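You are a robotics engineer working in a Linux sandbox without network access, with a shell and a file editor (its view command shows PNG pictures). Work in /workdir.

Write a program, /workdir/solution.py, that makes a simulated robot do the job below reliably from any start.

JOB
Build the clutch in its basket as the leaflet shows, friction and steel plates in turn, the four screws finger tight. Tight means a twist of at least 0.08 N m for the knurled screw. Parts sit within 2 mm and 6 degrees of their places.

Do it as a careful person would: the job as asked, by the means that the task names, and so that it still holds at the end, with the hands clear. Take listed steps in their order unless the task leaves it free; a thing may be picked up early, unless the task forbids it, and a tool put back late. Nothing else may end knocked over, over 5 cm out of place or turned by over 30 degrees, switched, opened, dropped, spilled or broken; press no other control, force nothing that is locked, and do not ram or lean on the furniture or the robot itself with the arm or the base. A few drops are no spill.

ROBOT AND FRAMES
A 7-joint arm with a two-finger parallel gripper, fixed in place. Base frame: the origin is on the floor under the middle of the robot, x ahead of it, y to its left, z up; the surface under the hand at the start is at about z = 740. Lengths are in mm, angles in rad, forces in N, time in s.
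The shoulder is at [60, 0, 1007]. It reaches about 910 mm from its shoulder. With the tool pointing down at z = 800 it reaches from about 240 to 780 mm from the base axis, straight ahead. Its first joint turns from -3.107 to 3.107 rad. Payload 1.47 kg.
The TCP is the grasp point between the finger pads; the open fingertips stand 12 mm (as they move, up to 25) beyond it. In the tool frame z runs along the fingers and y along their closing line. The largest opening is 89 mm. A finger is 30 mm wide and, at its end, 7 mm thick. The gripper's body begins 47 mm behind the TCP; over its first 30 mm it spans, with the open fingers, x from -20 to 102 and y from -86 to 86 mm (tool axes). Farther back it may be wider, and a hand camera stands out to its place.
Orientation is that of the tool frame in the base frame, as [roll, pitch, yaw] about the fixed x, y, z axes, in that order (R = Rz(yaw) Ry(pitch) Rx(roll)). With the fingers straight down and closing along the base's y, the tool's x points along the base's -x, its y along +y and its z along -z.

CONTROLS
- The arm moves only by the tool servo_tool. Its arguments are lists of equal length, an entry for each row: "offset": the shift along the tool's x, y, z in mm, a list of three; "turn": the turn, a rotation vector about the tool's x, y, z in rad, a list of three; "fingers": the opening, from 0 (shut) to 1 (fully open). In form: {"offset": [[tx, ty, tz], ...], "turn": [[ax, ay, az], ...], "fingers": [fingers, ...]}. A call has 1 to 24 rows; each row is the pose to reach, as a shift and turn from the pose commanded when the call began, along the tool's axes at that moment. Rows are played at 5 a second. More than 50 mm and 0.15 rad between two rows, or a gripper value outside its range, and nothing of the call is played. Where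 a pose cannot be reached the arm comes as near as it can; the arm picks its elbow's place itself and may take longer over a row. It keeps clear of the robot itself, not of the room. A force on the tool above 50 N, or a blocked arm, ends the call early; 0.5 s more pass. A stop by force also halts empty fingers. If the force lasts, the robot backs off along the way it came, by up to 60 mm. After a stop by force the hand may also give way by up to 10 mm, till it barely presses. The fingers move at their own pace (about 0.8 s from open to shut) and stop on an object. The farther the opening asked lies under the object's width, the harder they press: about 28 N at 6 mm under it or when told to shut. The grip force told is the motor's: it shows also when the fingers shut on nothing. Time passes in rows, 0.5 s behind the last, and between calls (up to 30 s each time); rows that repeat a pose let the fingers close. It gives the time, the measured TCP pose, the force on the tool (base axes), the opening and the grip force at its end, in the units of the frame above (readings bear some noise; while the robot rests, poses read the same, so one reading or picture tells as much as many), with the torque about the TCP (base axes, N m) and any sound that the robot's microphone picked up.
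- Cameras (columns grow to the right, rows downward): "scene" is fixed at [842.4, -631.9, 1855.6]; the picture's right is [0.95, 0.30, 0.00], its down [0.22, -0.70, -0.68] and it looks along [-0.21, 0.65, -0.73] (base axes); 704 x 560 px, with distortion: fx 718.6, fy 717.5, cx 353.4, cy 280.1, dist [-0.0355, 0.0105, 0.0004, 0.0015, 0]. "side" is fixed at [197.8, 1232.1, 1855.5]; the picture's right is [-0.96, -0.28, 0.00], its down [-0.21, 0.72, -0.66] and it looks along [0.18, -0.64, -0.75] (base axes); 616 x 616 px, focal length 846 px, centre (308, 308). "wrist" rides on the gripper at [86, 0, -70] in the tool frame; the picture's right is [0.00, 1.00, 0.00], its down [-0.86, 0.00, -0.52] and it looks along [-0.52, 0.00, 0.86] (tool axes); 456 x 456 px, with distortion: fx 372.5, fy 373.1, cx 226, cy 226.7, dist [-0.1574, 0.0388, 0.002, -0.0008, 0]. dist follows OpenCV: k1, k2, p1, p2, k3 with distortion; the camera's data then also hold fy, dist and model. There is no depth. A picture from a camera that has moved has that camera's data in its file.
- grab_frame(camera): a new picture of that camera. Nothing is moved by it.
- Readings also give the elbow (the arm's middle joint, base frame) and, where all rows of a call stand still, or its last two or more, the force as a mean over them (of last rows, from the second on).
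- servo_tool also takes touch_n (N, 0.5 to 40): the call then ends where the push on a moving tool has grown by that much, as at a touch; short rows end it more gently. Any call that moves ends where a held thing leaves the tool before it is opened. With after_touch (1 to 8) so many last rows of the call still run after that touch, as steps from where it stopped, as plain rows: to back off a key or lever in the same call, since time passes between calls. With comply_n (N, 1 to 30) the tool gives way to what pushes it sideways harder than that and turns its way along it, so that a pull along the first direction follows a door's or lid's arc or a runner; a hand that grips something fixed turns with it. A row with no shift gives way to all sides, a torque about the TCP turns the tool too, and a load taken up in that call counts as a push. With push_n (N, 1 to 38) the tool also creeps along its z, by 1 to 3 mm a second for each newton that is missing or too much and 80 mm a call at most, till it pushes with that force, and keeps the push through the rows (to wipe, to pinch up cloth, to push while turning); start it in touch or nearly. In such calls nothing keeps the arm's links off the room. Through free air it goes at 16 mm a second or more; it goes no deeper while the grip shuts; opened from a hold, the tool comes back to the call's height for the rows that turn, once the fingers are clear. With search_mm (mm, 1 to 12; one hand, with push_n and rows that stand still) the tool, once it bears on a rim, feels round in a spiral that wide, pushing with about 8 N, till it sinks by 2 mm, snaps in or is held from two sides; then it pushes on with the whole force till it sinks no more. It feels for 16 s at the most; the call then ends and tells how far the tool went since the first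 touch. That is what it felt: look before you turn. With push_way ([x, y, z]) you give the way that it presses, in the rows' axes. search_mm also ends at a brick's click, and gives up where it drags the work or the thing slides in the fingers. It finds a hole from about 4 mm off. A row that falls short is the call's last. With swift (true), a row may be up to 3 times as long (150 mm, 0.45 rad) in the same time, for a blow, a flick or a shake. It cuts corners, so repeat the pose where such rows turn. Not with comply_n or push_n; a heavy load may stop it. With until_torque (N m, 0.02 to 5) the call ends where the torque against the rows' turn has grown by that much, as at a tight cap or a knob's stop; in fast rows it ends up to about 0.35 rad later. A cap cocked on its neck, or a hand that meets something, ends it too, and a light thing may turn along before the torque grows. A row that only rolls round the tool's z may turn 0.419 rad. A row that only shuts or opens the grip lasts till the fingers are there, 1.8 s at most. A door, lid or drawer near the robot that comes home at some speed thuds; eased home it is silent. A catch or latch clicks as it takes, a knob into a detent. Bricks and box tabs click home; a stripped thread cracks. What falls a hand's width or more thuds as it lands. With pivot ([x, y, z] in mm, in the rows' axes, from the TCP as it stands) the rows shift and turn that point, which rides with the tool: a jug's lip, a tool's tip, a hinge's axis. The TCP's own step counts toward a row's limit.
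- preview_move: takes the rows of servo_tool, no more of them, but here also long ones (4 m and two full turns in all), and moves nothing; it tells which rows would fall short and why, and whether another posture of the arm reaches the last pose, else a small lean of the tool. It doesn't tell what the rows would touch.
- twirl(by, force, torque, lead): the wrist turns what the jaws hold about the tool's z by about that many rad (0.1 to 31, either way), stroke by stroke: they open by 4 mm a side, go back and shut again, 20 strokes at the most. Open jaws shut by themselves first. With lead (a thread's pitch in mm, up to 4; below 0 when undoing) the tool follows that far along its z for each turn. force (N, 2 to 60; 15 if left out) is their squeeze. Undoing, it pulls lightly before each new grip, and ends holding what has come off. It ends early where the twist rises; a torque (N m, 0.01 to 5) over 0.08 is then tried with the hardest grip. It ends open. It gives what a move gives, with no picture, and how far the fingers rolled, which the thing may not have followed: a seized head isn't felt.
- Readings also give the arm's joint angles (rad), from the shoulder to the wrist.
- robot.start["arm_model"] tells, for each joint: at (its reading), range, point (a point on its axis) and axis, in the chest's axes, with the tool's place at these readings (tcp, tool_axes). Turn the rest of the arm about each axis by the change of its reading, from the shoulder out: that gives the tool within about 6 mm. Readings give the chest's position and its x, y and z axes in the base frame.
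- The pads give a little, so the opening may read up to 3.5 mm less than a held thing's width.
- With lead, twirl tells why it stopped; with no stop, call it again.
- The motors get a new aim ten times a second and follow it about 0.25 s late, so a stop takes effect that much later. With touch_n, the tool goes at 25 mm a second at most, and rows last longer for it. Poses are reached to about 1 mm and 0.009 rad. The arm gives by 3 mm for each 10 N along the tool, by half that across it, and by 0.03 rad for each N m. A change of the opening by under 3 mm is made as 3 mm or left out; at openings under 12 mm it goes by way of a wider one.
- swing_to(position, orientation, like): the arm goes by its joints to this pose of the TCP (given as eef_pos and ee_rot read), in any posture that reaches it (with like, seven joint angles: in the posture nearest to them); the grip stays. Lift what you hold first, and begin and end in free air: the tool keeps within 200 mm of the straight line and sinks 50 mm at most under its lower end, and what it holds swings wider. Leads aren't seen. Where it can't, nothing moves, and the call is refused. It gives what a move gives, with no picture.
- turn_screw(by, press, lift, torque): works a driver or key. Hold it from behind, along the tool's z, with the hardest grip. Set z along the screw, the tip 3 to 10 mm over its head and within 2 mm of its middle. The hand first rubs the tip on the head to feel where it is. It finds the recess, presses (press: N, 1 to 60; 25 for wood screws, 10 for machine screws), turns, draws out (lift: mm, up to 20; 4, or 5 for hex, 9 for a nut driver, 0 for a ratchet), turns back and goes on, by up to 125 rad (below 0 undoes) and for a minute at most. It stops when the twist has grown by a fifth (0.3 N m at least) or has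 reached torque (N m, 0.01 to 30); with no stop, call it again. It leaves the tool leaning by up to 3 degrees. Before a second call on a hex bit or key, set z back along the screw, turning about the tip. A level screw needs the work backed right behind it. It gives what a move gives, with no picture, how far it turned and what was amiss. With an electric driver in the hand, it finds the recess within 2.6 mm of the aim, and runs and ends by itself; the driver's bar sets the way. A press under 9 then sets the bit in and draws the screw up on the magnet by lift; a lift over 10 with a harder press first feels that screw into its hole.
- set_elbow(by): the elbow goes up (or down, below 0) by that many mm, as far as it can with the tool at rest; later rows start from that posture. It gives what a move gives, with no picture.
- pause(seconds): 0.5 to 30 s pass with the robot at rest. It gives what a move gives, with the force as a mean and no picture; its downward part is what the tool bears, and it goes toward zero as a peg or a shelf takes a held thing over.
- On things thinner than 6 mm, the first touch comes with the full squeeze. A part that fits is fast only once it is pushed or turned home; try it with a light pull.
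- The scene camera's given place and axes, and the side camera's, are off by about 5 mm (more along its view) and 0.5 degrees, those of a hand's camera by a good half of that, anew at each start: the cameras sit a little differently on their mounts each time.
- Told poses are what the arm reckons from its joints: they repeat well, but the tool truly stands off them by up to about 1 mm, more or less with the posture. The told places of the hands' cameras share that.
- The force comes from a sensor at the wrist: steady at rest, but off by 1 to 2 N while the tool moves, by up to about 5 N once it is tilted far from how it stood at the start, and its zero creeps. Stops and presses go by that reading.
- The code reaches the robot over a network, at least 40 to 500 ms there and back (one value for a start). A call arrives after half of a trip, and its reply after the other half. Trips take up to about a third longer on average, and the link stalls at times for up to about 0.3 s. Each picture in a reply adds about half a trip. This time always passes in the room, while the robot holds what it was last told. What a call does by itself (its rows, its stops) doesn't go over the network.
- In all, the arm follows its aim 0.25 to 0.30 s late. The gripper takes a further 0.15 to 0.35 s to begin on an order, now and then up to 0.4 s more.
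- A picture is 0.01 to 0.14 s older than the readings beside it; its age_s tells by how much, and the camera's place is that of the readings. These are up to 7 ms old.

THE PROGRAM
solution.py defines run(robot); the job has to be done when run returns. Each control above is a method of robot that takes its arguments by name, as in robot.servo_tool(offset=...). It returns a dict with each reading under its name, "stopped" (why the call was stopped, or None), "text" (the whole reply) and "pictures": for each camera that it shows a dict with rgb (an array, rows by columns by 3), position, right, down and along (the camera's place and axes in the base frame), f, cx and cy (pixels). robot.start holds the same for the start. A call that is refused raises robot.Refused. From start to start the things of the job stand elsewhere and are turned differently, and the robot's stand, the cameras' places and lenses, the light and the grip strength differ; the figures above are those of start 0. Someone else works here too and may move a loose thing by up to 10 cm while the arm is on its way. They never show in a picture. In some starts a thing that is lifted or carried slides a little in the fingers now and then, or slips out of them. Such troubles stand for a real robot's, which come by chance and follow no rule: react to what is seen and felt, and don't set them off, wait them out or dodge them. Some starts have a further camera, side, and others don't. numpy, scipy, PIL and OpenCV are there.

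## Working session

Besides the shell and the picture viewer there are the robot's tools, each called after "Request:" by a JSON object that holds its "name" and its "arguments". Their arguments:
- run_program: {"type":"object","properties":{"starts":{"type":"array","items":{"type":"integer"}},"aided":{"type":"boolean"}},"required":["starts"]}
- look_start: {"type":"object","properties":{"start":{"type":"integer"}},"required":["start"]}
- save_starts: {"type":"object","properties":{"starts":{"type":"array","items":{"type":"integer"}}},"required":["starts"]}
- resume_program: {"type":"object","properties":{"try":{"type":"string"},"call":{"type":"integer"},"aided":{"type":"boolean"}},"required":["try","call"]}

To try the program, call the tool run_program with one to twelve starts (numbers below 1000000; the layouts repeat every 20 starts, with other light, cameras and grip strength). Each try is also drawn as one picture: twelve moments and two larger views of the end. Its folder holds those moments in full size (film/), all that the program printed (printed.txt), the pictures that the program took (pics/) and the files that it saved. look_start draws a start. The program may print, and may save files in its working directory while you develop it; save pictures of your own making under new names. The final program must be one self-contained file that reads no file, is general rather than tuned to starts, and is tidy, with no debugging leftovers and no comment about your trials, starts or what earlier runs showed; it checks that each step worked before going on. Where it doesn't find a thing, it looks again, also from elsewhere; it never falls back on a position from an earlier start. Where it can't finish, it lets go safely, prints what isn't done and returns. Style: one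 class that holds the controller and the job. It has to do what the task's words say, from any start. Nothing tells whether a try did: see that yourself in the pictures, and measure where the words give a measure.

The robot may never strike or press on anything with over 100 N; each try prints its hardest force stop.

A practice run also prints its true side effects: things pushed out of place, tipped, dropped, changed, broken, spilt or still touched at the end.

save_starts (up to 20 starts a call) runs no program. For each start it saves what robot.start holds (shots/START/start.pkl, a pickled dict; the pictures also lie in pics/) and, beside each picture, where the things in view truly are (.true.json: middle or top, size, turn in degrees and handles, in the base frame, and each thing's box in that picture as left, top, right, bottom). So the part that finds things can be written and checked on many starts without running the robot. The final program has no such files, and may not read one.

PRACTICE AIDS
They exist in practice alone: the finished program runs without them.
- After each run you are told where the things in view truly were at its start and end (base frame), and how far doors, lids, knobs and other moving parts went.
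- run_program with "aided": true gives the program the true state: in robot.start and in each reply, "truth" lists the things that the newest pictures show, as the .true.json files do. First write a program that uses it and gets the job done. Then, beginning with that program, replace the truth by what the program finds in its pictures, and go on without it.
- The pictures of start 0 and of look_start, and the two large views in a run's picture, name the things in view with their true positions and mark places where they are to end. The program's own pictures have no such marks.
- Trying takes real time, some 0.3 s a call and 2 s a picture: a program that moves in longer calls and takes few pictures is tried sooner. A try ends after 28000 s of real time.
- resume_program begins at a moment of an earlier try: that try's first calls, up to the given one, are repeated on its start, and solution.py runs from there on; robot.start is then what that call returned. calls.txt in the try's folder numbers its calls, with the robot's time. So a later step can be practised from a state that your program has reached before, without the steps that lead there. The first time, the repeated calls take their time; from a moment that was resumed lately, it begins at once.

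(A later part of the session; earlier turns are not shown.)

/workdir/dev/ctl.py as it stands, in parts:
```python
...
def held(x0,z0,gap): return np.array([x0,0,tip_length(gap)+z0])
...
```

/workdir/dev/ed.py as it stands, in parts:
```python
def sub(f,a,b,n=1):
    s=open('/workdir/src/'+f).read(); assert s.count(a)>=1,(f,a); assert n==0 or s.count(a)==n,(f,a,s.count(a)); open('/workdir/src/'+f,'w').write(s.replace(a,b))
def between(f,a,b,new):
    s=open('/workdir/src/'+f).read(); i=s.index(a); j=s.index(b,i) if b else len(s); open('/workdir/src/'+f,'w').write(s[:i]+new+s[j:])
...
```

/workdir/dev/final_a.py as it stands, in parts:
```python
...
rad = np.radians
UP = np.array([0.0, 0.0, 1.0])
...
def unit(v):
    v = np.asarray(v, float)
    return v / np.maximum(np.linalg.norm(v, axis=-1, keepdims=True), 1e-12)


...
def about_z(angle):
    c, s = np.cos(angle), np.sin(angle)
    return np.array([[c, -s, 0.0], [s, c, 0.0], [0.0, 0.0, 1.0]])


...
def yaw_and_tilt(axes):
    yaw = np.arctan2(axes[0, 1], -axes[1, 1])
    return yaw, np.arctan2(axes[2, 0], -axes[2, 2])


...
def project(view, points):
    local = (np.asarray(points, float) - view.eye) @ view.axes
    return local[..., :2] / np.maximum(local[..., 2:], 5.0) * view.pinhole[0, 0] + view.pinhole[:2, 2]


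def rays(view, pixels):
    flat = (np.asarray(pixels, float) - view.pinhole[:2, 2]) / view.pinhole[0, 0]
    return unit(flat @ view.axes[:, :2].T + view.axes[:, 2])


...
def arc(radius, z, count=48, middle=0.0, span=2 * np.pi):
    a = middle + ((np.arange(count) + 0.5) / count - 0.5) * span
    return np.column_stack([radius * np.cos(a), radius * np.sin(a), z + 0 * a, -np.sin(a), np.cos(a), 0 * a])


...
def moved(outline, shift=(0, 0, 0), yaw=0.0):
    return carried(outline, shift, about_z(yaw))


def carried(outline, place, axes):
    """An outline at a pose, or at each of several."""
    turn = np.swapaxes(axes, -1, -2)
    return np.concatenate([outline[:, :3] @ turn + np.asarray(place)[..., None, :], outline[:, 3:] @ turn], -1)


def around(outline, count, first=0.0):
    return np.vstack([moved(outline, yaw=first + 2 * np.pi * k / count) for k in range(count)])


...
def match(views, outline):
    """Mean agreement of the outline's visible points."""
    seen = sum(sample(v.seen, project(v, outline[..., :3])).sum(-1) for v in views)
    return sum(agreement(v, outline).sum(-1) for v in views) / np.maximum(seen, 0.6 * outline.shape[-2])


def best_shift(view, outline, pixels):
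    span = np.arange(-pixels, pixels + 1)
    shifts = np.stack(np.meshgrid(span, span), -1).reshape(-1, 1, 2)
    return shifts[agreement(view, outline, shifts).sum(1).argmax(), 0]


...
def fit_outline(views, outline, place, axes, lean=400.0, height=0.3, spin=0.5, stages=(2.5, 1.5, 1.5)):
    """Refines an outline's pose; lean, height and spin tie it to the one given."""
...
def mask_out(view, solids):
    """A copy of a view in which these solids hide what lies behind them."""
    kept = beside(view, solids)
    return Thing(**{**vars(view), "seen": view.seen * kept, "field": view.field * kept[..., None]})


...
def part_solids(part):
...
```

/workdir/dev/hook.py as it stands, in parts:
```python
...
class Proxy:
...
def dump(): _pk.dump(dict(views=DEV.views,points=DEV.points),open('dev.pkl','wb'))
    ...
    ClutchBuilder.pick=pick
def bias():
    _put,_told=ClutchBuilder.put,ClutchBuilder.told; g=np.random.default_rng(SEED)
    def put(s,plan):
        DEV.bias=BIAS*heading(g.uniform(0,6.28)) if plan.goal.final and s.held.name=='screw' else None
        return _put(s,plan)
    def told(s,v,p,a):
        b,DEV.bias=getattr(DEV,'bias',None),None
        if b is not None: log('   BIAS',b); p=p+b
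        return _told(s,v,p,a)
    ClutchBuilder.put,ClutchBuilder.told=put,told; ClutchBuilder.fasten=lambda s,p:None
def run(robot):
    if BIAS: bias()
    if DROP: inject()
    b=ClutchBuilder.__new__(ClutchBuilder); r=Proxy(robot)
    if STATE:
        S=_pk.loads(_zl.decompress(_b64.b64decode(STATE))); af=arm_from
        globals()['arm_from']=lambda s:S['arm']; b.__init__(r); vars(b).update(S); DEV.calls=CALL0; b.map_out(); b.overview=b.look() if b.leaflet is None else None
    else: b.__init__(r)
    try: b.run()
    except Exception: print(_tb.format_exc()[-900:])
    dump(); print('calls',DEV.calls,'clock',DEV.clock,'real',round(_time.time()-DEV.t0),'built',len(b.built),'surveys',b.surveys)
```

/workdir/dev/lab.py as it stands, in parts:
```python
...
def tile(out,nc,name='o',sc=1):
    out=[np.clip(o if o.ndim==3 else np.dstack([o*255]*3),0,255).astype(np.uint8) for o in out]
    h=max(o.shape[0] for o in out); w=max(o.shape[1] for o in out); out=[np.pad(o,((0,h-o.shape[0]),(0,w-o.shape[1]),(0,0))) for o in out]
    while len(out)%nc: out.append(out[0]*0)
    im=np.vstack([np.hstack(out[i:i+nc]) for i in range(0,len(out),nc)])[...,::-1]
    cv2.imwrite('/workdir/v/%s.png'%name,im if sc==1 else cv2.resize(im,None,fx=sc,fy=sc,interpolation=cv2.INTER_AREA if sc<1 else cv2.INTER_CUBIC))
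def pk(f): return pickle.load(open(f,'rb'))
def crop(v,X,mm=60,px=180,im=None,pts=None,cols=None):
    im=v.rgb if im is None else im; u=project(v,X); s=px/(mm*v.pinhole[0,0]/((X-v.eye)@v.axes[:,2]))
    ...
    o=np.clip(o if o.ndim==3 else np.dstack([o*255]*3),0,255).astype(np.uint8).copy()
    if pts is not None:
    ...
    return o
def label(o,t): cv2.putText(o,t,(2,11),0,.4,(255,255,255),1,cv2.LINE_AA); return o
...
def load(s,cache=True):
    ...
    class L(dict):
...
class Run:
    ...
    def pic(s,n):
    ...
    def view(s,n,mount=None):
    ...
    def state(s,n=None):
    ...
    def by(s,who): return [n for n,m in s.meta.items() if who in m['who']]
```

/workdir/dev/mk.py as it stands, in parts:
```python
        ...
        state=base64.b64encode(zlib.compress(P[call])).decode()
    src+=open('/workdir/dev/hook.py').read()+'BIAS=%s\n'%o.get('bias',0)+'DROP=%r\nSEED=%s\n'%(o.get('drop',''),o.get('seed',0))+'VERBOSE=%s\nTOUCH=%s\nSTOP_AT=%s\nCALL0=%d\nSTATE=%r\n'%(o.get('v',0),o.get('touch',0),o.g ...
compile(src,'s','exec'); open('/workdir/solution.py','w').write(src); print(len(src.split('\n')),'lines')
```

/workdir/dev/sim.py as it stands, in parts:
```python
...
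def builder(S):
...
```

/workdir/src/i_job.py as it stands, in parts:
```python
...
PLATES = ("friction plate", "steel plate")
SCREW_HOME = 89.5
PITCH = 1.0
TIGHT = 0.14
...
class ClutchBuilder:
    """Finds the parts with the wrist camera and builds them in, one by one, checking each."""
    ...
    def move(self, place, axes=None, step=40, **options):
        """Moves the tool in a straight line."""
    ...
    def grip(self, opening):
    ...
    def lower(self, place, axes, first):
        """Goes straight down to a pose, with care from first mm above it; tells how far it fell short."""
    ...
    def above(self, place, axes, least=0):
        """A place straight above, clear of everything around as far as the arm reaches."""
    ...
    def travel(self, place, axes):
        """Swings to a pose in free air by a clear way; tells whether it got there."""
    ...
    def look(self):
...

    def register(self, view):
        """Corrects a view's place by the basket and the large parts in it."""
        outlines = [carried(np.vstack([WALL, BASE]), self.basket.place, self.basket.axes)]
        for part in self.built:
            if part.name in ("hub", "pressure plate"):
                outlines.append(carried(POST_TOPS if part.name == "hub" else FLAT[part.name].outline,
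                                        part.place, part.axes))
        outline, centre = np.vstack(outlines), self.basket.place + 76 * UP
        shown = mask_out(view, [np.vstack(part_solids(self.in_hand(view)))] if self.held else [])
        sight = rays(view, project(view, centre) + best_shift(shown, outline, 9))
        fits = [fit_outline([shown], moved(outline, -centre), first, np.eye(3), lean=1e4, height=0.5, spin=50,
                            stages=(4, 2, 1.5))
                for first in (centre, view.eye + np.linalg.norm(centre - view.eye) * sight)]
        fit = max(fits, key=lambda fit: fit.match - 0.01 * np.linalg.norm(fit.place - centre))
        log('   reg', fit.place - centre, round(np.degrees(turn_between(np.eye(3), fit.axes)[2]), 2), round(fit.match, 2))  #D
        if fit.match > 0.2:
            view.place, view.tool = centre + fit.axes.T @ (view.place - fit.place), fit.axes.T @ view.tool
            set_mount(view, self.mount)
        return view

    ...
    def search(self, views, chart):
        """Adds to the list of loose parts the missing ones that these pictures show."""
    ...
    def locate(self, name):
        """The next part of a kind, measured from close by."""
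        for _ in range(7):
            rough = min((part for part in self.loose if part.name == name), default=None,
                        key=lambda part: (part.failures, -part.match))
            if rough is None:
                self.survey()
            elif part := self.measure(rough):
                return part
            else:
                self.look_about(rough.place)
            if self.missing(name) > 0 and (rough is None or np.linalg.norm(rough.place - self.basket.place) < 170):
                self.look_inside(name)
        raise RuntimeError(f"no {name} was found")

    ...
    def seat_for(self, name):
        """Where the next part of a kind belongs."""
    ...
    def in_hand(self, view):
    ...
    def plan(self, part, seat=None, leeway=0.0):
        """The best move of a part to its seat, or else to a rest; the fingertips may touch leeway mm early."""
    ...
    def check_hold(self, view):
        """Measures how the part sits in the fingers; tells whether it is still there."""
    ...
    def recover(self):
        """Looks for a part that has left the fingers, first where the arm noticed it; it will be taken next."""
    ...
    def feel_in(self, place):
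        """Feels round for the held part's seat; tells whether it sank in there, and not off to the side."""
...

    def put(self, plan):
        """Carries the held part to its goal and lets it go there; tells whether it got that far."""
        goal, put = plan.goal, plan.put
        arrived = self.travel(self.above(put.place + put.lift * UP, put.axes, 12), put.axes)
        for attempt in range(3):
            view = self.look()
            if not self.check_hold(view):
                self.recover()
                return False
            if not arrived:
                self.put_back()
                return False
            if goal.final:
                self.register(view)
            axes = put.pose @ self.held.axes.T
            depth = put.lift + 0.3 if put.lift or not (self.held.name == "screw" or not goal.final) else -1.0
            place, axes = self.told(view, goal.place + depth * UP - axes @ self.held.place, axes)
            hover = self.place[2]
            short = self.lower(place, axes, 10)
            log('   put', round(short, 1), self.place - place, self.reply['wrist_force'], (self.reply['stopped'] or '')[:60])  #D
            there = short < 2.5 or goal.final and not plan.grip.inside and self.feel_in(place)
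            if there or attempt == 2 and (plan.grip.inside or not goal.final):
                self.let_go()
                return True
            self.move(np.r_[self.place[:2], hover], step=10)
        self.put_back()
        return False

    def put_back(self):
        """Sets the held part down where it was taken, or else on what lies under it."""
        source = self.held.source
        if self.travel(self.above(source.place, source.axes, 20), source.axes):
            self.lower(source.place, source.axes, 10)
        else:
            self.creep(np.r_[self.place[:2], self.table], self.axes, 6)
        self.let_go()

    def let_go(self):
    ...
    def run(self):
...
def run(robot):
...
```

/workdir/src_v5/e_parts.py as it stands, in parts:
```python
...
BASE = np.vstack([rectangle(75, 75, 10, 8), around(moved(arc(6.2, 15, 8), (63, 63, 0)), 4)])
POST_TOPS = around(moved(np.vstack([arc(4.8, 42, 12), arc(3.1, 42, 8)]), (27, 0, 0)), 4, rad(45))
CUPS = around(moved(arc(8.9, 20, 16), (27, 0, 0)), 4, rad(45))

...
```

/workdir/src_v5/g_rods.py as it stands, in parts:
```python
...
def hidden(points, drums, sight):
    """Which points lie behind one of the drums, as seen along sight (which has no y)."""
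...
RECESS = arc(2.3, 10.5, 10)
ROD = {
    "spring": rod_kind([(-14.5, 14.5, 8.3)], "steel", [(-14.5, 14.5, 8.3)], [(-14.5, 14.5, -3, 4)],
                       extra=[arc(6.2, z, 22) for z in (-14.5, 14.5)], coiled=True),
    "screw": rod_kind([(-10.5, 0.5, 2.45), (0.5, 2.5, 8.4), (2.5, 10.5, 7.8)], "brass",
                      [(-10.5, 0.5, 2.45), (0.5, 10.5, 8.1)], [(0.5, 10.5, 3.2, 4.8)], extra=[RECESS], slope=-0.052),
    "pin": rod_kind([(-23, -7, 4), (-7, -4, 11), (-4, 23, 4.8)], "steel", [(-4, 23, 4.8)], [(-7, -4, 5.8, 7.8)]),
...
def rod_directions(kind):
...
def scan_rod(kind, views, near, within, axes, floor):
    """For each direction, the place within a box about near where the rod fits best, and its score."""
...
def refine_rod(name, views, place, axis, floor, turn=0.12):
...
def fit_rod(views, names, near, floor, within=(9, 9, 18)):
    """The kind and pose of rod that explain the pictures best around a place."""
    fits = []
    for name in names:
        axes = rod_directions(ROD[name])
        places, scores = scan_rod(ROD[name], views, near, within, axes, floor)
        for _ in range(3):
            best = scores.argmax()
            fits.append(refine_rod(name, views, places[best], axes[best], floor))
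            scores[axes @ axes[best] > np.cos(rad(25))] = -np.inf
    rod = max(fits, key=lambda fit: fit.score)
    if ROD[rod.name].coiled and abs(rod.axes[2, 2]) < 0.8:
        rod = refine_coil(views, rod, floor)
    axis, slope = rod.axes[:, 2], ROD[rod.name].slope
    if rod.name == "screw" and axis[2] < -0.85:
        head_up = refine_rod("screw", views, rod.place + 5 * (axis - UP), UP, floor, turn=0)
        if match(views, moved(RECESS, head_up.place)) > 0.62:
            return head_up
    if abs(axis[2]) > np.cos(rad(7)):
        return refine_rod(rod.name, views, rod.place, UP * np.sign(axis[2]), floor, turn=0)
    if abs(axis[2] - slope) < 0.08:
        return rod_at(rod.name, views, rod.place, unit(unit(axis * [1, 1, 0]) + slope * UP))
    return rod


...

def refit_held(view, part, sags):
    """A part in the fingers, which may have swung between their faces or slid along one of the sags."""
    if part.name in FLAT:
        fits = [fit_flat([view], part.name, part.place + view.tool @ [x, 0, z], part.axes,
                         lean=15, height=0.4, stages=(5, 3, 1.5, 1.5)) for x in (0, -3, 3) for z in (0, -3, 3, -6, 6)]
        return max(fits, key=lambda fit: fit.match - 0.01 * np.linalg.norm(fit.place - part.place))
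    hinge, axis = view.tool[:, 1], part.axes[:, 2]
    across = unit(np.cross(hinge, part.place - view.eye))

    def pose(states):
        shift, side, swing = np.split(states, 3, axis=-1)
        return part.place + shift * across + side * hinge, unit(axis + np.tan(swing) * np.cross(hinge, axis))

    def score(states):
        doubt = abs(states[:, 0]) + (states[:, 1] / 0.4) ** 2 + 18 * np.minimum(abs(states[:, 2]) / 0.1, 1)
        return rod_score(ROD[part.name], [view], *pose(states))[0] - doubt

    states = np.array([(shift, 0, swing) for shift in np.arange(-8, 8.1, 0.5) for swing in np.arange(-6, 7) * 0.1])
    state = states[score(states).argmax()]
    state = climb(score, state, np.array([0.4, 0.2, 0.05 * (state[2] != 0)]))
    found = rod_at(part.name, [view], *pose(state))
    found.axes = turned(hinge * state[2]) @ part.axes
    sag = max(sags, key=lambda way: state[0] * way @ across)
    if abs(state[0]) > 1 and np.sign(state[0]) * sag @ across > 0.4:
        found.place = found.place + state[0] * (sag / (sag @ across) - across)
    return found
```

```bash
cd /workdir; cat dev/lab.py | head -70
```

```text
import glob,pickle,time,sys,os
exec(''.join(open(f).read() for f in sorted(glob.glob('/workdir/src/*.py'))))
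np.set_printoptions(precision=2,suppress=True,linewidth=170)
E0=np.array([0.4,1.95,1.21,-0.53,0.06,8.98])
def tile(out,nc,name='o',sc=1):
    out=[np.clip(o if o.ndim==3 else np.dstack([o*255]*3),0,255).astype(np.uint8) for o in out]
    h=max(o.shape[0] for o in out); w=max(o.shape[1] for o in out); out=[np.pad(o,((0,h-o.shape[0]),(0,w-o.shape[1]),(0,0))) for o in out]
    while len(out)%nc: out.append(out[0]*0)
    im=np.vstack([np.hstack(out[i:i+nc]) for i in range(0,len(out),nc)])[...,::-1]
    cv2.imwrite('/workdir/v/%s.png'%name,im if sc==1 else cv2.resize(im,None,fx=sc,fy=sc,interpolation=cv2.INTER_AREA if sc<1 else cv2.INTER_CUBIC))
def pk(f): return pickle.load(open(f,'rb'))
def crop(v,X,mm=60,px=180,im=None,pts=None,cols=None):
    im=v.rgb if im is None else im; u=project(v,X); s=px/(mm*v.pinhole[0,0]/((X-v.eye)@v.axes[:,2]))
    M=np.array([[s,0,px/2-s*u[0]],[0,s,px/2-s*u[1]]]); o=cv2.warpAffine(im.astype(np.float32),M,(px,px),flags=cv2.INTER_CUBIC)
    o=np.clip(o if o.ndim==3 else np.dstack([o*255]*3),0,255).astype(np.uint8).copy()
    if pts is not None:
        for q in project(v,pts)@M[:,:2].T+M[:,2]: cv2.circle(o,(int(q[0]*8),int(q[1]*8)),5,(0,255,0),-1,cv2.LINE_AA,3)
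    return o
def label(o,t): cv2.putText(o,t,(2,11),0,.4,(255,255,255),1,cv2.LINE_AA); return o
def pfit(views,mod,x,ks=(3,2,2,1.5,1.5),quiet=False):
    names=list(x); v=np.array([x[k] for k in names],float); v0=v.copy()
    for k in ks:
        hits=[edge_hits(c,mod(Thing(**dict(zip(names,v)))),k) for c in views]
        res=lambda v:np.r_[edge_misses(views,mod(Thing(**dict(zip(names,v)))),hits),(v-v0)*.03]
        v=least_squares(res,v,loss='cauchy',f_scale=.4,max_nfev=8).x
    x=dict(zip(names,v)); r=res(v)
    if not quiet: print({k:round(float(a),2) for k,a in x.items()},'med',np.median(np.abs(r[r!=0])).round(2))
    return Thing(**x)
def old(f): P=pk('/workdir/runs/'+f+'.pkl'); return make_view(P,P.get('gap',88.8),E0)
def load(s,cache=True):
    f=sorted(glob.glob(f'/workdir/runs/*_start{s}/all.pkl'))[-1]; D=Thing(**pk(f)); mk=lambda k,m:make_view(D.pics[k],D.pics[k]['gap'],m)
    if cache and os.path.exists(f+'.cal'): D.basket,D.mount,D.q,D.grey=pk(f+'.cal')
    else:
        o=mk('over',np.zeros(6)); D.grey=table_grey(o); paint(o,D.grey)
        D.basket,D.mount,D.q=calibrate([mk(k,np.zeros(6)) for k in D.pics if k.startswith('cal')],spot_basket(o,740)[0]); pickle.dump((D.basket,D.mount,D.q,D.grey),open(f+'.cal','wb'))
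    class L(dict):
        def __missing__(s,k): v=mk(k,D.mount); paint(v,D.grey); s[k]=v; return v
    D.v=L(); D.grid=[D.v[k] for k in D.pics if k.startswith('grid')]; D.table=D.basket[2]
    return D

def rodcrop(v,r,mm=56,px=150):
    e,w,_,_=rod_in_view(ROD[r.name],v,r.place[None],r.axis[None]); o=crop(v,r.place,mm,px,im=np.sqrt(v.rgb/255)*270)
    u=project(v,r.place); s=px/(mm*v.pinhole[0,0]/((r.place-v.eye)@v.axes[:,2]))
    for q in (project(v,e[0,w[0]>.05,:3])-u)*s+px/2: cv2.circle(o,(int(q[0]*8),int(q[1]*8)),4,(0,255,0),-1,cv2.LINE_8,3)
    return o
def taxis(t):
    y,k=rad(t['yaw']-90),rad(t['tilt']); return np.sin(k)*heading(y)+np.cos(k)*UP

import json
from PIL import Image
class Run:
    def __init__(s,name):
        s.dir=glob.glob('/workdir/runs/'+name+'*')[0]; D=pk(s.dir+'/dev.pkl'); s.meta=D['views']; s.points=D['points']; s.files=dict(zip(sorted(s.meta,reverse=True),sorted([f[:-5] for f in glob.glob(s.dir+'/pics/*_wrist.json')],key=lambda f:-int(f.split('/')[-1].split('_')[0]))))
    def pic(s,n):
        f=s.files[n]; return dict(json.load(open(f+'.json')),rgb=np.array(Image.open(f+'.png').convert('RGB')))
    def view(s,n,mount=None):
        m=s.meta[n]; p=s.pic(n); l,_,r=np.linalg.svd(np.column_stack([p['right'],p['down'],p['along']])); v=make_view(p,m['told'] if m.get('new') else np.array(p['position'])-l@r@CAMERA_AXES.T@CAMERA_AT,m['gap'],m['mount'] if mount is None else mount); paint(v,m['grey']); v.n=n; return v
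    def state(s,n=None):
        k=max(c for c in s.points if n is None or c<=n); return Thing(**pickle.loads(s.points[k]))
    def by(s,who): return [n for n,m in s.meta.items() if who in m['who']]
```

```bash
cd /workdir; cat > dev/post.py <<'EOF'
exec(open('/workdir/dev/sim.py').read())
import re
def log(*a): pass
RING=np.vstack([arc(4.8,0,24),arc(3.1,0,16)])
CASES=[]
for d in sorted(glob.glob('/workdir/runs/03[56]_*')):
    if not os.path.exists(d+'/dev.pkl') or '41' in d[-2:]: continue
    R=Run(d.split('/')[-1]); L=open(d+'/log.txt').read().split('\n')
    for n in R.by('put'):
        m=R.meta[n]
        if m['who'][0]!='put' or not m['held'] or m['held'].name!='screw': continue
        b=builder(R.state(n)); v=R.view(n); seat=b.seat_for('screw')
        b.held=m['held']; h=b.in_hand(v)
        if np.linalg.norm((h.place-seat.place)[:2])>15: continue
        i=[k for k,l in enumerate(L) if l.startswith('%4d    hold'%n)][0]
        put=[l for l in L[i:i+6] if '   put' in l or 'searched' in l]
        CASES.append(Thing(run=d[-11:],n=n,b=vars(R.state(n)),held=m['held'],note=' '.join(l[7:40] for l in put)))
pickle.dump(CASES,open('/workdir/dev/screwputs.pkl','wb')); print(len(CASES))
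EOF
python3 dev/post.py; cat > dev/post2.py <<'EOF'
exec(open('/workdir/dev/sim.py').read())
def log(*a): pass
RING=np.vstack([arc(4.8,0,24),arc(3.1,0,16)]); out=[]; rows=[]; Rs={}
for c in pk('/workdir/dev/screwputs.pkl'):
    R=Rs.setdefault(c.run,None) or Run(c.run); Rs[c.run]=R
    b=builder(Thing(**c.b)); b.held=c.held; v=R.view(c.n); seat=b.seat_for('screw'); top=np.r_[seat.place[:2],b.table+90]
    p0=v.place.copy(); b.register(v); h=b.in_hand(v)
    shown=mask_out(v,[np.vstack(part_solids(h))])
    sight=rays(v,project(v,top)+best_shift(shown,moved(RING,top),8)); first=v.eye+sight*(top[2]-v.eye[2])/sight[2]
    f=fit_outline([shown],RING,first,np.eye(3),lean=1e4,height=1e3,spin=1e3,stages=(2,1.5))
    e=(f.place-top)[:2]; y,t=yaw_and_tilt(v.tool); fw=about_z(-y)[:2,:2]@e
    rows.append(np.r_[np.degrees(t),fw,f.match,h.place[2]-10.5-top[2],'searched' in c.note])
    if 'searched' in c.note or np.linalg.norm(e)>0.9 or f.match<0.4:
        print(c.run,c.n,'tilt %d'%np.degrees(t),'post-aim',e,'tool',fw,'m %.2f'%f.match,c.note)
        out.append(label(crop(v,top+8*UP,44,250,pts=np.vstack([moved(RING,top)[:,:3],moved(arc(2.45,-10.5,12),h.place)[:,:3]])),c.run[-2:]+' %d'%c.n))
rows=np.array(rows); np.save('/tmp/rows.npy',rows)
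for k in (rows[:,0]>60,rows[:,0]<=60): print(k.sum(),'mean',rows[k].mean(0),'sd',rows[k].std(0))
tile(out[:18],6)
EOF
python3 dev/post2.py
```

```text
81
035_start42 1227 tilt 89 post-aim [ 0.81 -1.1 ] tool [-0.85 -1.07] m 0.98  put 5.4 [0.17 0.63 5.4 ] [2.2, -  searched -3.2 [ 1.37 -2.57 -3.2 
035_start42 1384 tilt 90 post-aim [-0.11 -1.01] tool [-0.1  -1.01] m 0.93  put 0.7 [-0.08 -0.65  0.65] [1.6
035_start45 1418 tilt 30 post-aim [3.18 0.93] tool [ 3.23 -0.77] m 0.48  put 1.5 [-0.19  0.54  1.48] [-1.
035_start54 1436 tilt 89 post-aim [-0.58 -1.16] tool [-1.3  -0.07] m 0.99  put 0.6 [-0.49 -0.14  0.61] [0.0
035_start55 975 tilt 89 post-aim [1.12 0.18] tool [-0.65 -0.93] m 0.86  put 1.0 [-0.01  0.33  1.03] [-1.
035_start56 977 tilt 39 post-aim [ 4.43 -0.59] tool [ 3.55 -2.71] m 0.12  put 1.6 [-0.62  0.11  1.6 ] [-1.
035_start57 902 tilt 89 post-aim [0.02 0.11] tool [ 0.11 -0.02] m 0.91  put 3.8 [ 0.42 -0.86  3.79] [1.2  searched 1.3 [ 0.52 -1.26  1.29]
035_start57 1298 tilt 89 post-aim [-0.65 -0.89] tool [-0.65 -0.89] m 0.88  put 1.0 [ 0.2  -0.65  0.98] [0.9
036_start63 1169 tilt 40 post-aim [5.   0.29] tool [ 4.47 -2.27] m 0.23  put 2.3 [-0.11 -0.46  2.3 ] [-0.
036_start64 876 tilt 89 post-aim [-0.04 -0.12] tool [-0.08  0.1 ] m 0.84  put 2.7 [0.03 0.14 2.66] [-1.4,   searched 2.3 [-0.27 -0.16  2.26]
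036_start64 1209 tilt 90 post-aim [ 0.31 -0.87] tool [-0.76 -0.52] m 0.98  put 0.9 [-0.17 -0.15  0.88] [-0.
036_start66 1127 tilt 29 post-aim [2.71 1.99] tool [ 3.32 -0.52] m 0.49  put 1.4 [-0.48  0.19  1.38] [-0.
036_start69 1035 tilt 90 post-aim [ 1.36 -0.29] tool [1.39 0.07] m 0.84  put 4.5 [-0.16  0.23  4.46] [-1.  searched -1.6 [ 3.64 -1.67 -1.64
036_start71 1180 tilt 90 post-aim [0.01 0.03] tool [0.01 0.03] m 0.99  put 4.8 [-0.13  0.3   4.77] [0.8  searched 0.3 [-2.73  1.1   0.27]
72 mean [90.04 -0.11 -0.13  0.91 14.78  0.07] sd [0.11 0.31 0.28 0.07 1.52 0.25]
9 mean [15.58  1.63 -0.71  0.63 14.18  0.  ] sd [17.72  1.84  1.    0.28  0.57  0.  ]
```

View /workdir/v/o.png

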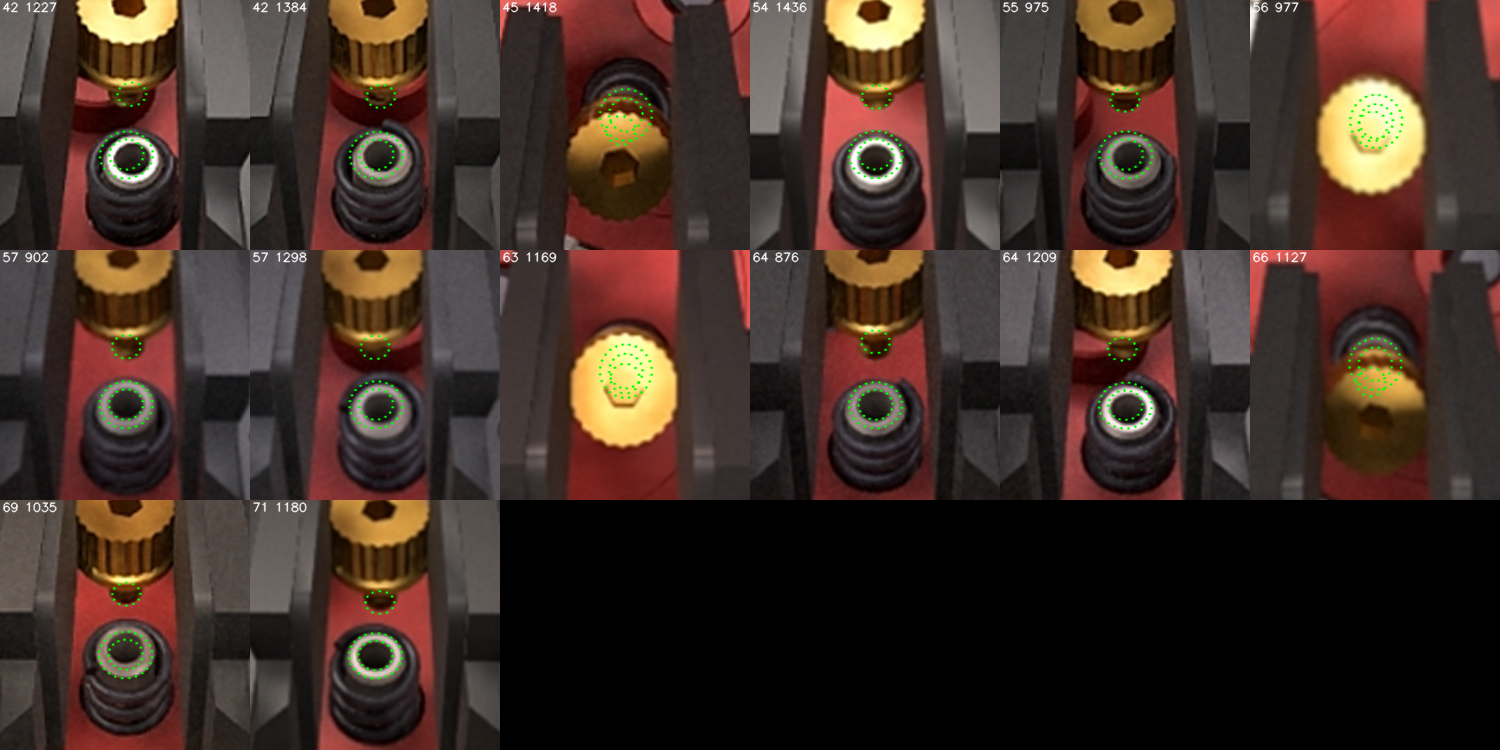

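```bash
cd /workdir; cat > /tmp/e.py <<'EOF'
exec(open('dev/ed.py').read())
sub('e_parts.py','''POST_TOPS = around(moved(np.vstack([arc(4.8, 42, 12), arc(3.1, 42, 8)]), (27, 0, 0)), 4, rad(45))
''','''POST_TOP = np.vstack([arc(4.8, 0, 12), arc(3.1, 0, 8)])
POST_TOPS = around(moved(POST_TOP, (27, 0, 42)), 4, rad(45))
''')
sub('g_rods.py','''def refit_held(view, part, sags):''','''def post_offset(view, top):
    """How far the top of a post shows from where it is thought to be; nothing if it is hidden."""
    sight = rays(view, project(view, top) + best_shift(view, moved(POST_TOP, top), 8))
    fit = fit_outline([view], POST_TOP, view.eye + sight * (top[2] - view.eye[2]) / sight[2], np.eye(3),
                      lean=1e4, height=1e3, spin=1e3, stages=(2, 1.5))
    return (fit.place - top) * (fit.match > 0.7)


def refit_held(view, part, sags):''')
sub(J,'''        shown = mask_out(view, [np.vstack(part_solids(self.in_hand(view)))] if self.held else [])
''','''        shown = self.past_held(view)
''')
sub(J,'''    def register(self, view):
''','''    def past_held(self, view):
        """A view without what the held part hides."""
        return mask_out(view, [np.vstack(part_solids(self.in_hand(view)))] if self.held else [])

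    def register(self, view):
''')
between(J,'    def put(self, plan):','    def put_back(self):','''    def aim(self, view, plan, nudge):
        """The pose that takes the held part to its goal; a screw is nudged along the sight, which shows least."""
        goal, put, screw = plan.goal, plan.put, self.held.name == "screw"
        place = goal.place + (-1.0 if not put.lift and (screw or not goal.final) else put.lift + 0.3) * UP
        if goal.final:
            self.register(view)
            if screw:
                place += post_offset(self.past_held(view), np.r_[place[:2], self.table + POST_HEIGHT])
                log('   post', place - goal.place, nudge)  #D
                place += nudge * unit((place - view.eye) * [1, 1, 0])
        axes = put.pose @ self.held.axes.T
        return self.told(view, place - axes @ self.held.place, axes)

    def put(self, plan):
        """Carries the held part to its goal and lets it go there; tells whether it got that far."""
        final, put, inside = plan.goal.final, plan.put, plan.grip.inside
        arrived = self.travel(self.above(put.place + put.lift * UP, put.axes, 12), put.axes)
        for nudge in NUDGES:
            view = self.look()
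            if not self.check_hold(view):
                self.recover()
                return False
            if not arrived:
                break
            place, axes = self.aim(view, plan, nudge)
            hover = self.place[2]
            short = self.lower(place, axes, 10)
            log('   put', round(short, 1), self.place - place, self.reply['wrist_force'], (self.reply['stopped'] or '')[:60])  #D
            if final and self.held.name == "screw":
                there = short < 3.1
            else:
                there = short < 2.5 or final and not inside and self.feel_in(place)
            if there or nudge == NUDGES[-1] and (inside or not final):
                self.let_go()
                return True
            self.move(np.r_[self.place[:2], hover], step=10)
        self.put_back()
        return False

''')
sub(J,'''SCREW_HOME = 89.5
''','''POST_HEIGHT = 90.0
SCREW_HOME = 89.5
NUDGES = (0, 1.3, -1.3)
''')
sub(J,'''        """The next part of a kind, measured from close by."""
        for _ in range(7):
            rough = min((part for part in self.loose if part.name == name), default=None,
                        key=lambda part: (part.failures, -part.match))
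''','''        """The next part of a kind, measured from close by; one that lies in the basket comes first."""
        in_basket = lambda part: np.linalg.norm((part.place - self.basket.place)[:2]) < 62
        for _ in range(7):
            rough = min((part for part in self.loose if part.name == name), default=None,
                        key=lambda part: (part.failures - 7 * in_basket(part), -part.match))
''')
EOF
python3 /tmp/e.py; cat > /tmp/t.py <<'EOF'
exec(open('/workdir/dev/sim.py').read())
R=Run('041_start66'); ns=sorted(n for n in R.meta if 870<n<=879); print(ns); vs=[R.view(n) for n in ns]
near=np.array([439.6,457.8,835.]); kind=ROD['screw']; axes=rod_directions(kind)
places,scores=scan_rod(kind,vs,near,(9,9,18),axes,740)
for _ in range(3):
    b=scores.argmax(); r=refine_rod('screw',vs,places[b],axes[b],740); print(r.place,r.axes[:,2],round(r.score,1),round(r.match,2)); scores[axes@axes[b]>np.cos(rad(25))]=-np.inf
r=refine_rod('screw',vs,np.array([441.7,459.4,836.1]),UP,740); print(r.place,r.axes[:,2],round(r.score,1),round(r.match,2),match(vs,carried(RECESS,r.place,r.axes)))
r=fit_rod(vs,['screw'],near,740); print(r)
EOF
python3 /tmp/t.py
```

```text
[873, 876, 879]
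[442.13 459.48 843.42] [-0.04 -0.16 -0.99] 167.4 0.44
[440.31 459.16 846.03] [ 0.43 -0.08 -0.9 ] 166.4 0.45
[442.33 458.96 844.32] [-0.11  0.12 -0.99] 176.5 0.46
[442.45 459.2  836.58] [-0.14  0.03  0.99] 171.2 0.55 0.7649947038838081
namespace(name='screw', place=array([441.67, 459.45, 836.04]), axes=array([[1., 0., 0.],
       [0., 1., 0.],
       [0., 0., 1.]]), score=np.float64(146.11484368946103), match=np.float64(0.4741525143981077))
```

```bash
cd /workdir; cat > /tmp/t.py <<'EOF'
exec(open('/workdir/dev/sim.py').read())
import re
for d in sorted(glob.glob('/workdir/runs/03[56]_*')):
    if not os.path.exists(d+'/dev.pkl'): continue
    R=Run(d.split('/')[-1])
    for l in open(d+'/log.txt'):
        m=re.match(r' *(\d+) fit screw \[([^\]]*)\] \[0\. 0\. 1\.\] (\S+)',l)
        if not m: continue
        n=int(m[1]); p=np.array(m[2].split(),float); ns=[k for k in sorted(R.meta) if k<=n][-3:]; vs=[R.view(k) for k in ns]
        r0=refine_rod('screw',vs,p,UP,740,turn=0); r=refine_rod('screw',vs,p,UP,740)
        print(d[-2:],n,p,'lean %.1f'%np.degrees(np.arccos(r.axes[2,2])),'gain %.2f'%(r.match-r0.match),'m %.2f'%r0.match)
EOF
python3 /tmp/t.py
```

```text
45 135 [559.9  12.1 759.5] lean 5.9 gain 0.02 m 0.69
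45 1403 [560.   12.1 758.9] lean 2.6 gain 0.01 m 0.72
52 148 [505.4 180.8 759. ] lean 0.4 gain 0.00 m 0.73
52 1153 [505.3 180.7 758.8] lean 2.3 gain 0.00 m 0.71
53 211 [311.  297.8 760.5] lean 0.7 gain 0.00 m -0.14
54 155 [545.9  -2.9 758.4] lean 3.6 gain 0.02 m 0.74
54 938 [545.9  -3.4 758.9] lean 4.3 gain 0.01 m 0.73
56 148 [560.2 153.2 759.4] lean 4.9 gain 0.01 m 0.71
56 957 [559.8 153.2 759.5] lean 2.7 gain 0.01 m 0.70
57 147 [524.6 117.  759.4] lean 2.1 gain 0.01 m 0.72
57 1163 [524.5 117.4 759.3] lean 2.4 gain 0.00 m 0.72
63 128 [645.9 230.1 759.1] lean 2.1 gain 0.00 m 0.73
63 1149 [646.1 230.1 759.1] lean 0.7 gain 0.00 m 0.75
66 133 [406.4 214.2 759.2] lean 3.5 gain 0.01 m 0.71
66 1107 [406.5 214.1 759. ] lean 1.9 gain -0.00 m 0.70
67 161 [595.6  46.8 759.2] lean 0.5 gain 0.00 m 0.73
67 1307 [595.6  46.  759.2] lean 0.1 gain -0.00 m 0.74
70 128 [489.3 152.5 759.5] lean 2.8 gain 0.01 m 0.65
70 1369 [489.3 152.3 759.9] lean 1.8 gain -0.00 m 0.71
```

```bash
cd /workdir; cat > /tmp/e.py <<'EOF'
exec(open('dev/ed.py').read())
between('g_rods.py','''    axis, slope = rod.axes[:, 2], ROD[rod.name].slope
''','''    if abs(axis[2]) > np.cos(rad(7)):''','''    if rod.name == "screw" and rod.axes[2, 2] < -0.85:
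        head_up = refine_rod("screw", views, rod.place + 5 * (rod.axes[:, 2] - UP), UP, floor, turn=0)
        if match(views, moved(RECESS, head_up.place)) > 0.62:
            rod = refine_rod("screw", views, head_up.place, UP, floor)
    axis, slope = rod.axes[:, 2], ROD[rod.name].slope
''')
s=open('dev/hook.py').read()
i=s.index('def bias():'); j=s.index('def run(robot):')
s=s[:i]+'''def bias():
    _aim=ClutchBuilder.aim
    def aim(s,v,plan,nudge):
        b=BIAS*(-1)**(len(s.built)+SEED)
        if plan.goal.final: log('   BIAS',b)
        return _aim(s,v,plan,nudge+b)
    ClutchBuilder.aim=aim; ClutchBuilder.fasten=lambda s,p:None
'''+s[j:]
open('dev/hook.py','w').write(s)
EOF
python3 /tmp/e.py; python3 dev/mk.py from=036_start66:822 bias=1.8 seed=0
```

```text
2087 lines
```

Request:
{"name": "resume_program", "arguments": {"try": "036_start66", "call": 822}}

```text
start 66: the program ran to its end; ended at 1717 s after 300 calls; force stops 0; side effects: none; picture: runs/042_start66/film.png
truly, at the start (base frame, mm): thrust washer middle [364.0, 517.0, 758.0], turned -47.0 degrees; clutch hub middle [296.0, 280.0, 761.0], turned -27.0 degrees; friction plate middle [41.0, 588.0, 757.0], turned -17.0 degrees; steel plate middle [490.0, 148.0, 757.0], turned -49.0 degrees; friction plate middle [154.0, 496.0, 757.0], turned -13.0 degrees; steel plate middle [586.0, 38.0, 757.0], turned -42.0 degrees; friction plate middle [140.0, 709.0, 757.0], turned -9.0 degrees; steel plate middle [704.0, 140.0, 757.0], turned -35.0 degrees; friction plate middle [253.0, 617.0, 757.0], turned -5.0 degrees; push pin middle [706.0, 324.0, 763.0], turned 102.0 degrees; thrust bearing middle [547.0, 364.0, 769.0], turned -44.0 degrees; pressure plate middle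 [608.0, 251.0, 761.0], turned -44.0 degrees; clutch spring middle [352.0, 384.0, 755.0], turned 158.0 degrees; clutch spring middle [327.0, 462.0, 763.0], turned -79.0 degrees; clutch spring middle [194.0, 346.0, 763.0], turned -46.0 degrees; clutch spring middle [508.0, 525.0, 755.0], turned -100.0 degrees
truly, at the end (base frame, mm): clutch hub middle [445.0, 431.0, 809.0], turned 46.0 degrees; friction plate middle [445.0, 431.0, 794.0], turned -90.0 degrees; friction plate middle [446.0, 431.0, 798.0], turned -90.0 degrees; friction plate middle [445.0, 431.0, 808.0], turned -90.0 degrees; friction plate middle [445.0, 431.0, 803.0], turned -90.0 degrees; push pin middle [446.0, 431.0, 812.0], turned -176.0 degrees; pressure plate middle [446.0, 431.0, 812.0], turned -44.0 degrees; clutch spring middle [473.0, 431.0, 814.0], turned 100.0 degrees; clutch spring middle [446.0, 404.0, 814.0], turned -50.0 degrees; clutch spring middle [418.0, 431.0, 814.0], turned -124.0 degrees; clutch spring middle [445.0, 458.0, 814.0], turned -56.0 degrees; knurled screw middle [446.0, 404.0, 835.0], turned -105.0 degrees; knurled screw middle [418.0, 431.0, 835.0], turned -29.0 degrees; knurled screw middle [445.0, 458.0, 835.0], turned 1.0 degrees; knurled screw middle [472.0, 431.0, 835.0], turned 136.0 degrees; screw rack middle [461.0, 273.0, 755.0], turned -43.0 degrees
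The clutch is built and its four screws are tight.
calls 1121 clock 1717.2 real 536 built 20 surveys 1
```

```bash
cd /workdir; cp dev/final_a.py solution.py; grep -E "BIAS|searched|   put |hold|post|inspect|SEATED|LOST|plan" runs/042_*/log.txt | cut -c1-100 | head -70
```

```text
 831    plan final grip -0.09 w16.2 [-14.5   0.   22. ] | pick yaw -148 tilt -3 lift 0.0 m 0.89 | pu
 851    hold [0.56 0.29 0.61] [-0.  0.  0.] 0.64 16.0
 851    BIAS 1.8
 851    post [ 0.03  0.1  -1.  ] 1.8
 859    put 1.0 [-0.21 -0.01  0.97] [-0.7, 0.3, 1.9] 
 870    inspect [0.16 0.45 0.42] 0.94 1.0
 879    plan REST grip -0.26 w4.9 [-16.7   0.   23.3] | pick yaw 76 tilt 70 lift 0.0 m 0.85 | put ya
 898    hold [0.16 0.09 0.18] [-0. -0. -0.] 0.52 4.8
 902    put 1.0 [0.48 0.14 0.96] [-0.3, 0.3, 0.7] 
 914    plan final grip -0.09 w16.2 [-14.5   0.   22. ] | pick yaw -147 tilt -3 lift 0.0 m 0.89 | pu
 935    hold [0.31 0.28 0.34] [ 0. -0.  0.] 0.68 16.0
 935    BIAS -1.8
 935    post [ 0.03  0.02 -1.  ] -1.8
 941    put 6.2 [0.06 0.36 6.21] [-0.2, 0.1, 0.3] stopped in row 3: the force on the tool changed by
 944    hold [0.09 0.08 0.1 ] [ 0. -0.  0.] 0.7 16.0
 944    BIAS -1.8
 944    post [ 0.1   0.04 -1.  ] -0.5
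 952    put 1.4 [0.   0.75 1.41] [0.0, 2.4, 1.4] 
 964    inspect [0.07 0.01 0.05] 0.94 1.0
 976    plan final grip -1.10 w16.2 [ 0.  0. 29.] | pick yaw -1 tilt 0 lift 0.0 m 1.00 | put yaw -5 
 995    hold [0.36 0.18 0.32] [-0. -0. -0.] 0.64 15.7
 995    BIAS 1.8
 995    post [ 0.18  0.33 -1.  ] 1.8
1002    put 1.3 [0.52 0.64 1.27] [1.4, 2.8, 1.1] 
1011    inspect [-0.11 -0.21  0.2 ] 0.92 1.0
1069    plan final grip -0.09 w16.2 [-14.5   0.   20.5] | pick yaw -110 tilt -3 lift 0.0 m 0.91 | pu
1089    hold [0.13 0.22 0.15] [-0.  0.  0.] 0.73 16.0
1089    BIAS -1.8
1089    post [ 0.01 -0.02 -1.  ] -1.8
1099    put 6.5 [0.03 0.32 6.5 ] [-0.3, -0.1, 0.3] stopped in row 3: the force on the tool changed b
1102    hold [-0.01  0.24 -0.01] [0. 0. 0.] 0.69 16.0
1102    BIAS -1.8
1102    post [ 0.1  -0.06 -1.  ] -0.5
1109    put 1.8 [0.02 0.75 1.85] [-0.8, 0.8, 3.3] 
1120    inspect [ 0.13 -0.02  0.1 ] 0.91 1.0
```

```bash
cd /workdir; cat > /tmp/t.py <<'EOF'
exec(open('/workdir/dev/sim.py').read())
import re
rows=np.load('/tmp/rows.npy'); out=[]; Rs={}
for c,r in zip(pk('/workdir/dev/screwputs.pkl'),rows):
    R=Rs.setdefault(c.run,None) or Run(c.run); Rs[c.run]=R
    if r[0]<60: continue
    L=open(R.dir+'/log.txt').read().split('\n'); i=[k for k,l in enumerate(L) if l.startswith('%4d    hold'%c.n)][0]
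    l=[l for l in L[i:i+6] if '   put' in l][0]; m=re.match(r' *\d+ +put (\S+) \[([^\]]*)\] \[([^\]]*)\]',l)
    p=R.pic(c.n); f=unit(np.array(p['along'])*[1,1,0]); s=np.cross(UP,f); d=np.array(m[2].split(),float); F=np.array(m[3].split(','),float)
    se=[l for l in L[i:i+7] if 'searched' in l]
    if se: q=np.array(re.search(r'\[([^\]]*)\]',se[0])[1].split(),float); print(c.run,'post',r[1:3],'miss',np.r_[d@f,d@s],'search',np.r_[q@f,q@s])
    else: out.append([r[1],r[2],d@f,d@s,F@f,F@s,float(m[1]),int(c.run[-2:])])
o=np.array(out); print(len(o),'post f,s | miss f,s | force f,s | short\n',o.mean(0)[:7],'\n',o.std(0)[:7])
print('slope force~post', np.polyfit(o[:,0],o[:,4],1), np.polyfit(o[:,1],o[:,5],1))
print(np.array([o[o[:,7]==k,4].mean() for k in np.unique(o[:,7])]))
EOF
python3 /tmp/t.py
```

```text
035_start42 post [-0.85 -1.07] miss [0.65 0.  ] search [-2.12 -2.  ]Traceback (most recent call last):
  File "/tmp/t.py", line 8, in <module>
    l=[l for l in L[i:i+6] if '   put' in l][0]; m=re.match(r' *\d+ +put (\S+) \[([^\]]*)\] \[([^\]]*)\]',l)
      ~~~~~~~~~~~~~~~~~~~~~~~~~~~~~~~~~~~~~~^^^
IndexError: list index out of range
```

```bash
cd /workdir; sed -i "s/    l=\[l for l in L\[i:i+6\] if '   put' in l\]\[0\];/    l=[l for l in L[i:i+6] if '   put' in l]\n    if not l: continue\n    l=l[0];/" /tmp/t.py; python3 /tmp/t.py
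```

```text
035_start42 post [-0.85 -1.07] miss [0.65 0.  ] search [-2.12 -2.  ]
035_start57 post [ 0.11 -0.02] miss [-0.86 -0.42] search [-1.26 -0.52]
036_start64 post [-0.08  0.1 ] miss [ 0.11 -0.1 ] search [-0.    0.31]
036_start69 post [1.39 0.07] miss [-0.21  0.18] search [ 3.94 -0.7 ]
036_start71 post [0.01 0.03] miss [-0.05  0.32] search [-2.36  1.76]
66 post f,s | miss f,s | force f,s | short
 [-0.13 -0.13  0.42 -0.06  0.96  0.02  0.72] 
 [0.24 0.26 0.37 0.27 1.82 2.01 0.5 ]
slope force~post [0.64 1.04] [0.86 0.13]
[ 1.63  0.65  1.68  0.65  0.35 -0.42  1.25  1.9  -0.59  0.92  2.12  0.73  0.66  0.98  1.01  0.93  1.58 -0.88  2.99  2.03]
```

```bash
cd /workdir; sed -i 's/^NUDGES = (0, 1.3, -1.3)/NUDGES = (0.5, 1.8, -0.8)/' src/i_job.py; python3 dev/mk.py final; python3 dev/lint.py; cp solution.py dev/final_b.py; python3 dev/mk.py; cp -r src src_v6
```

```text
1969 lines
unused def __init__
undefined set()
unread attrs []
2087 lines
```

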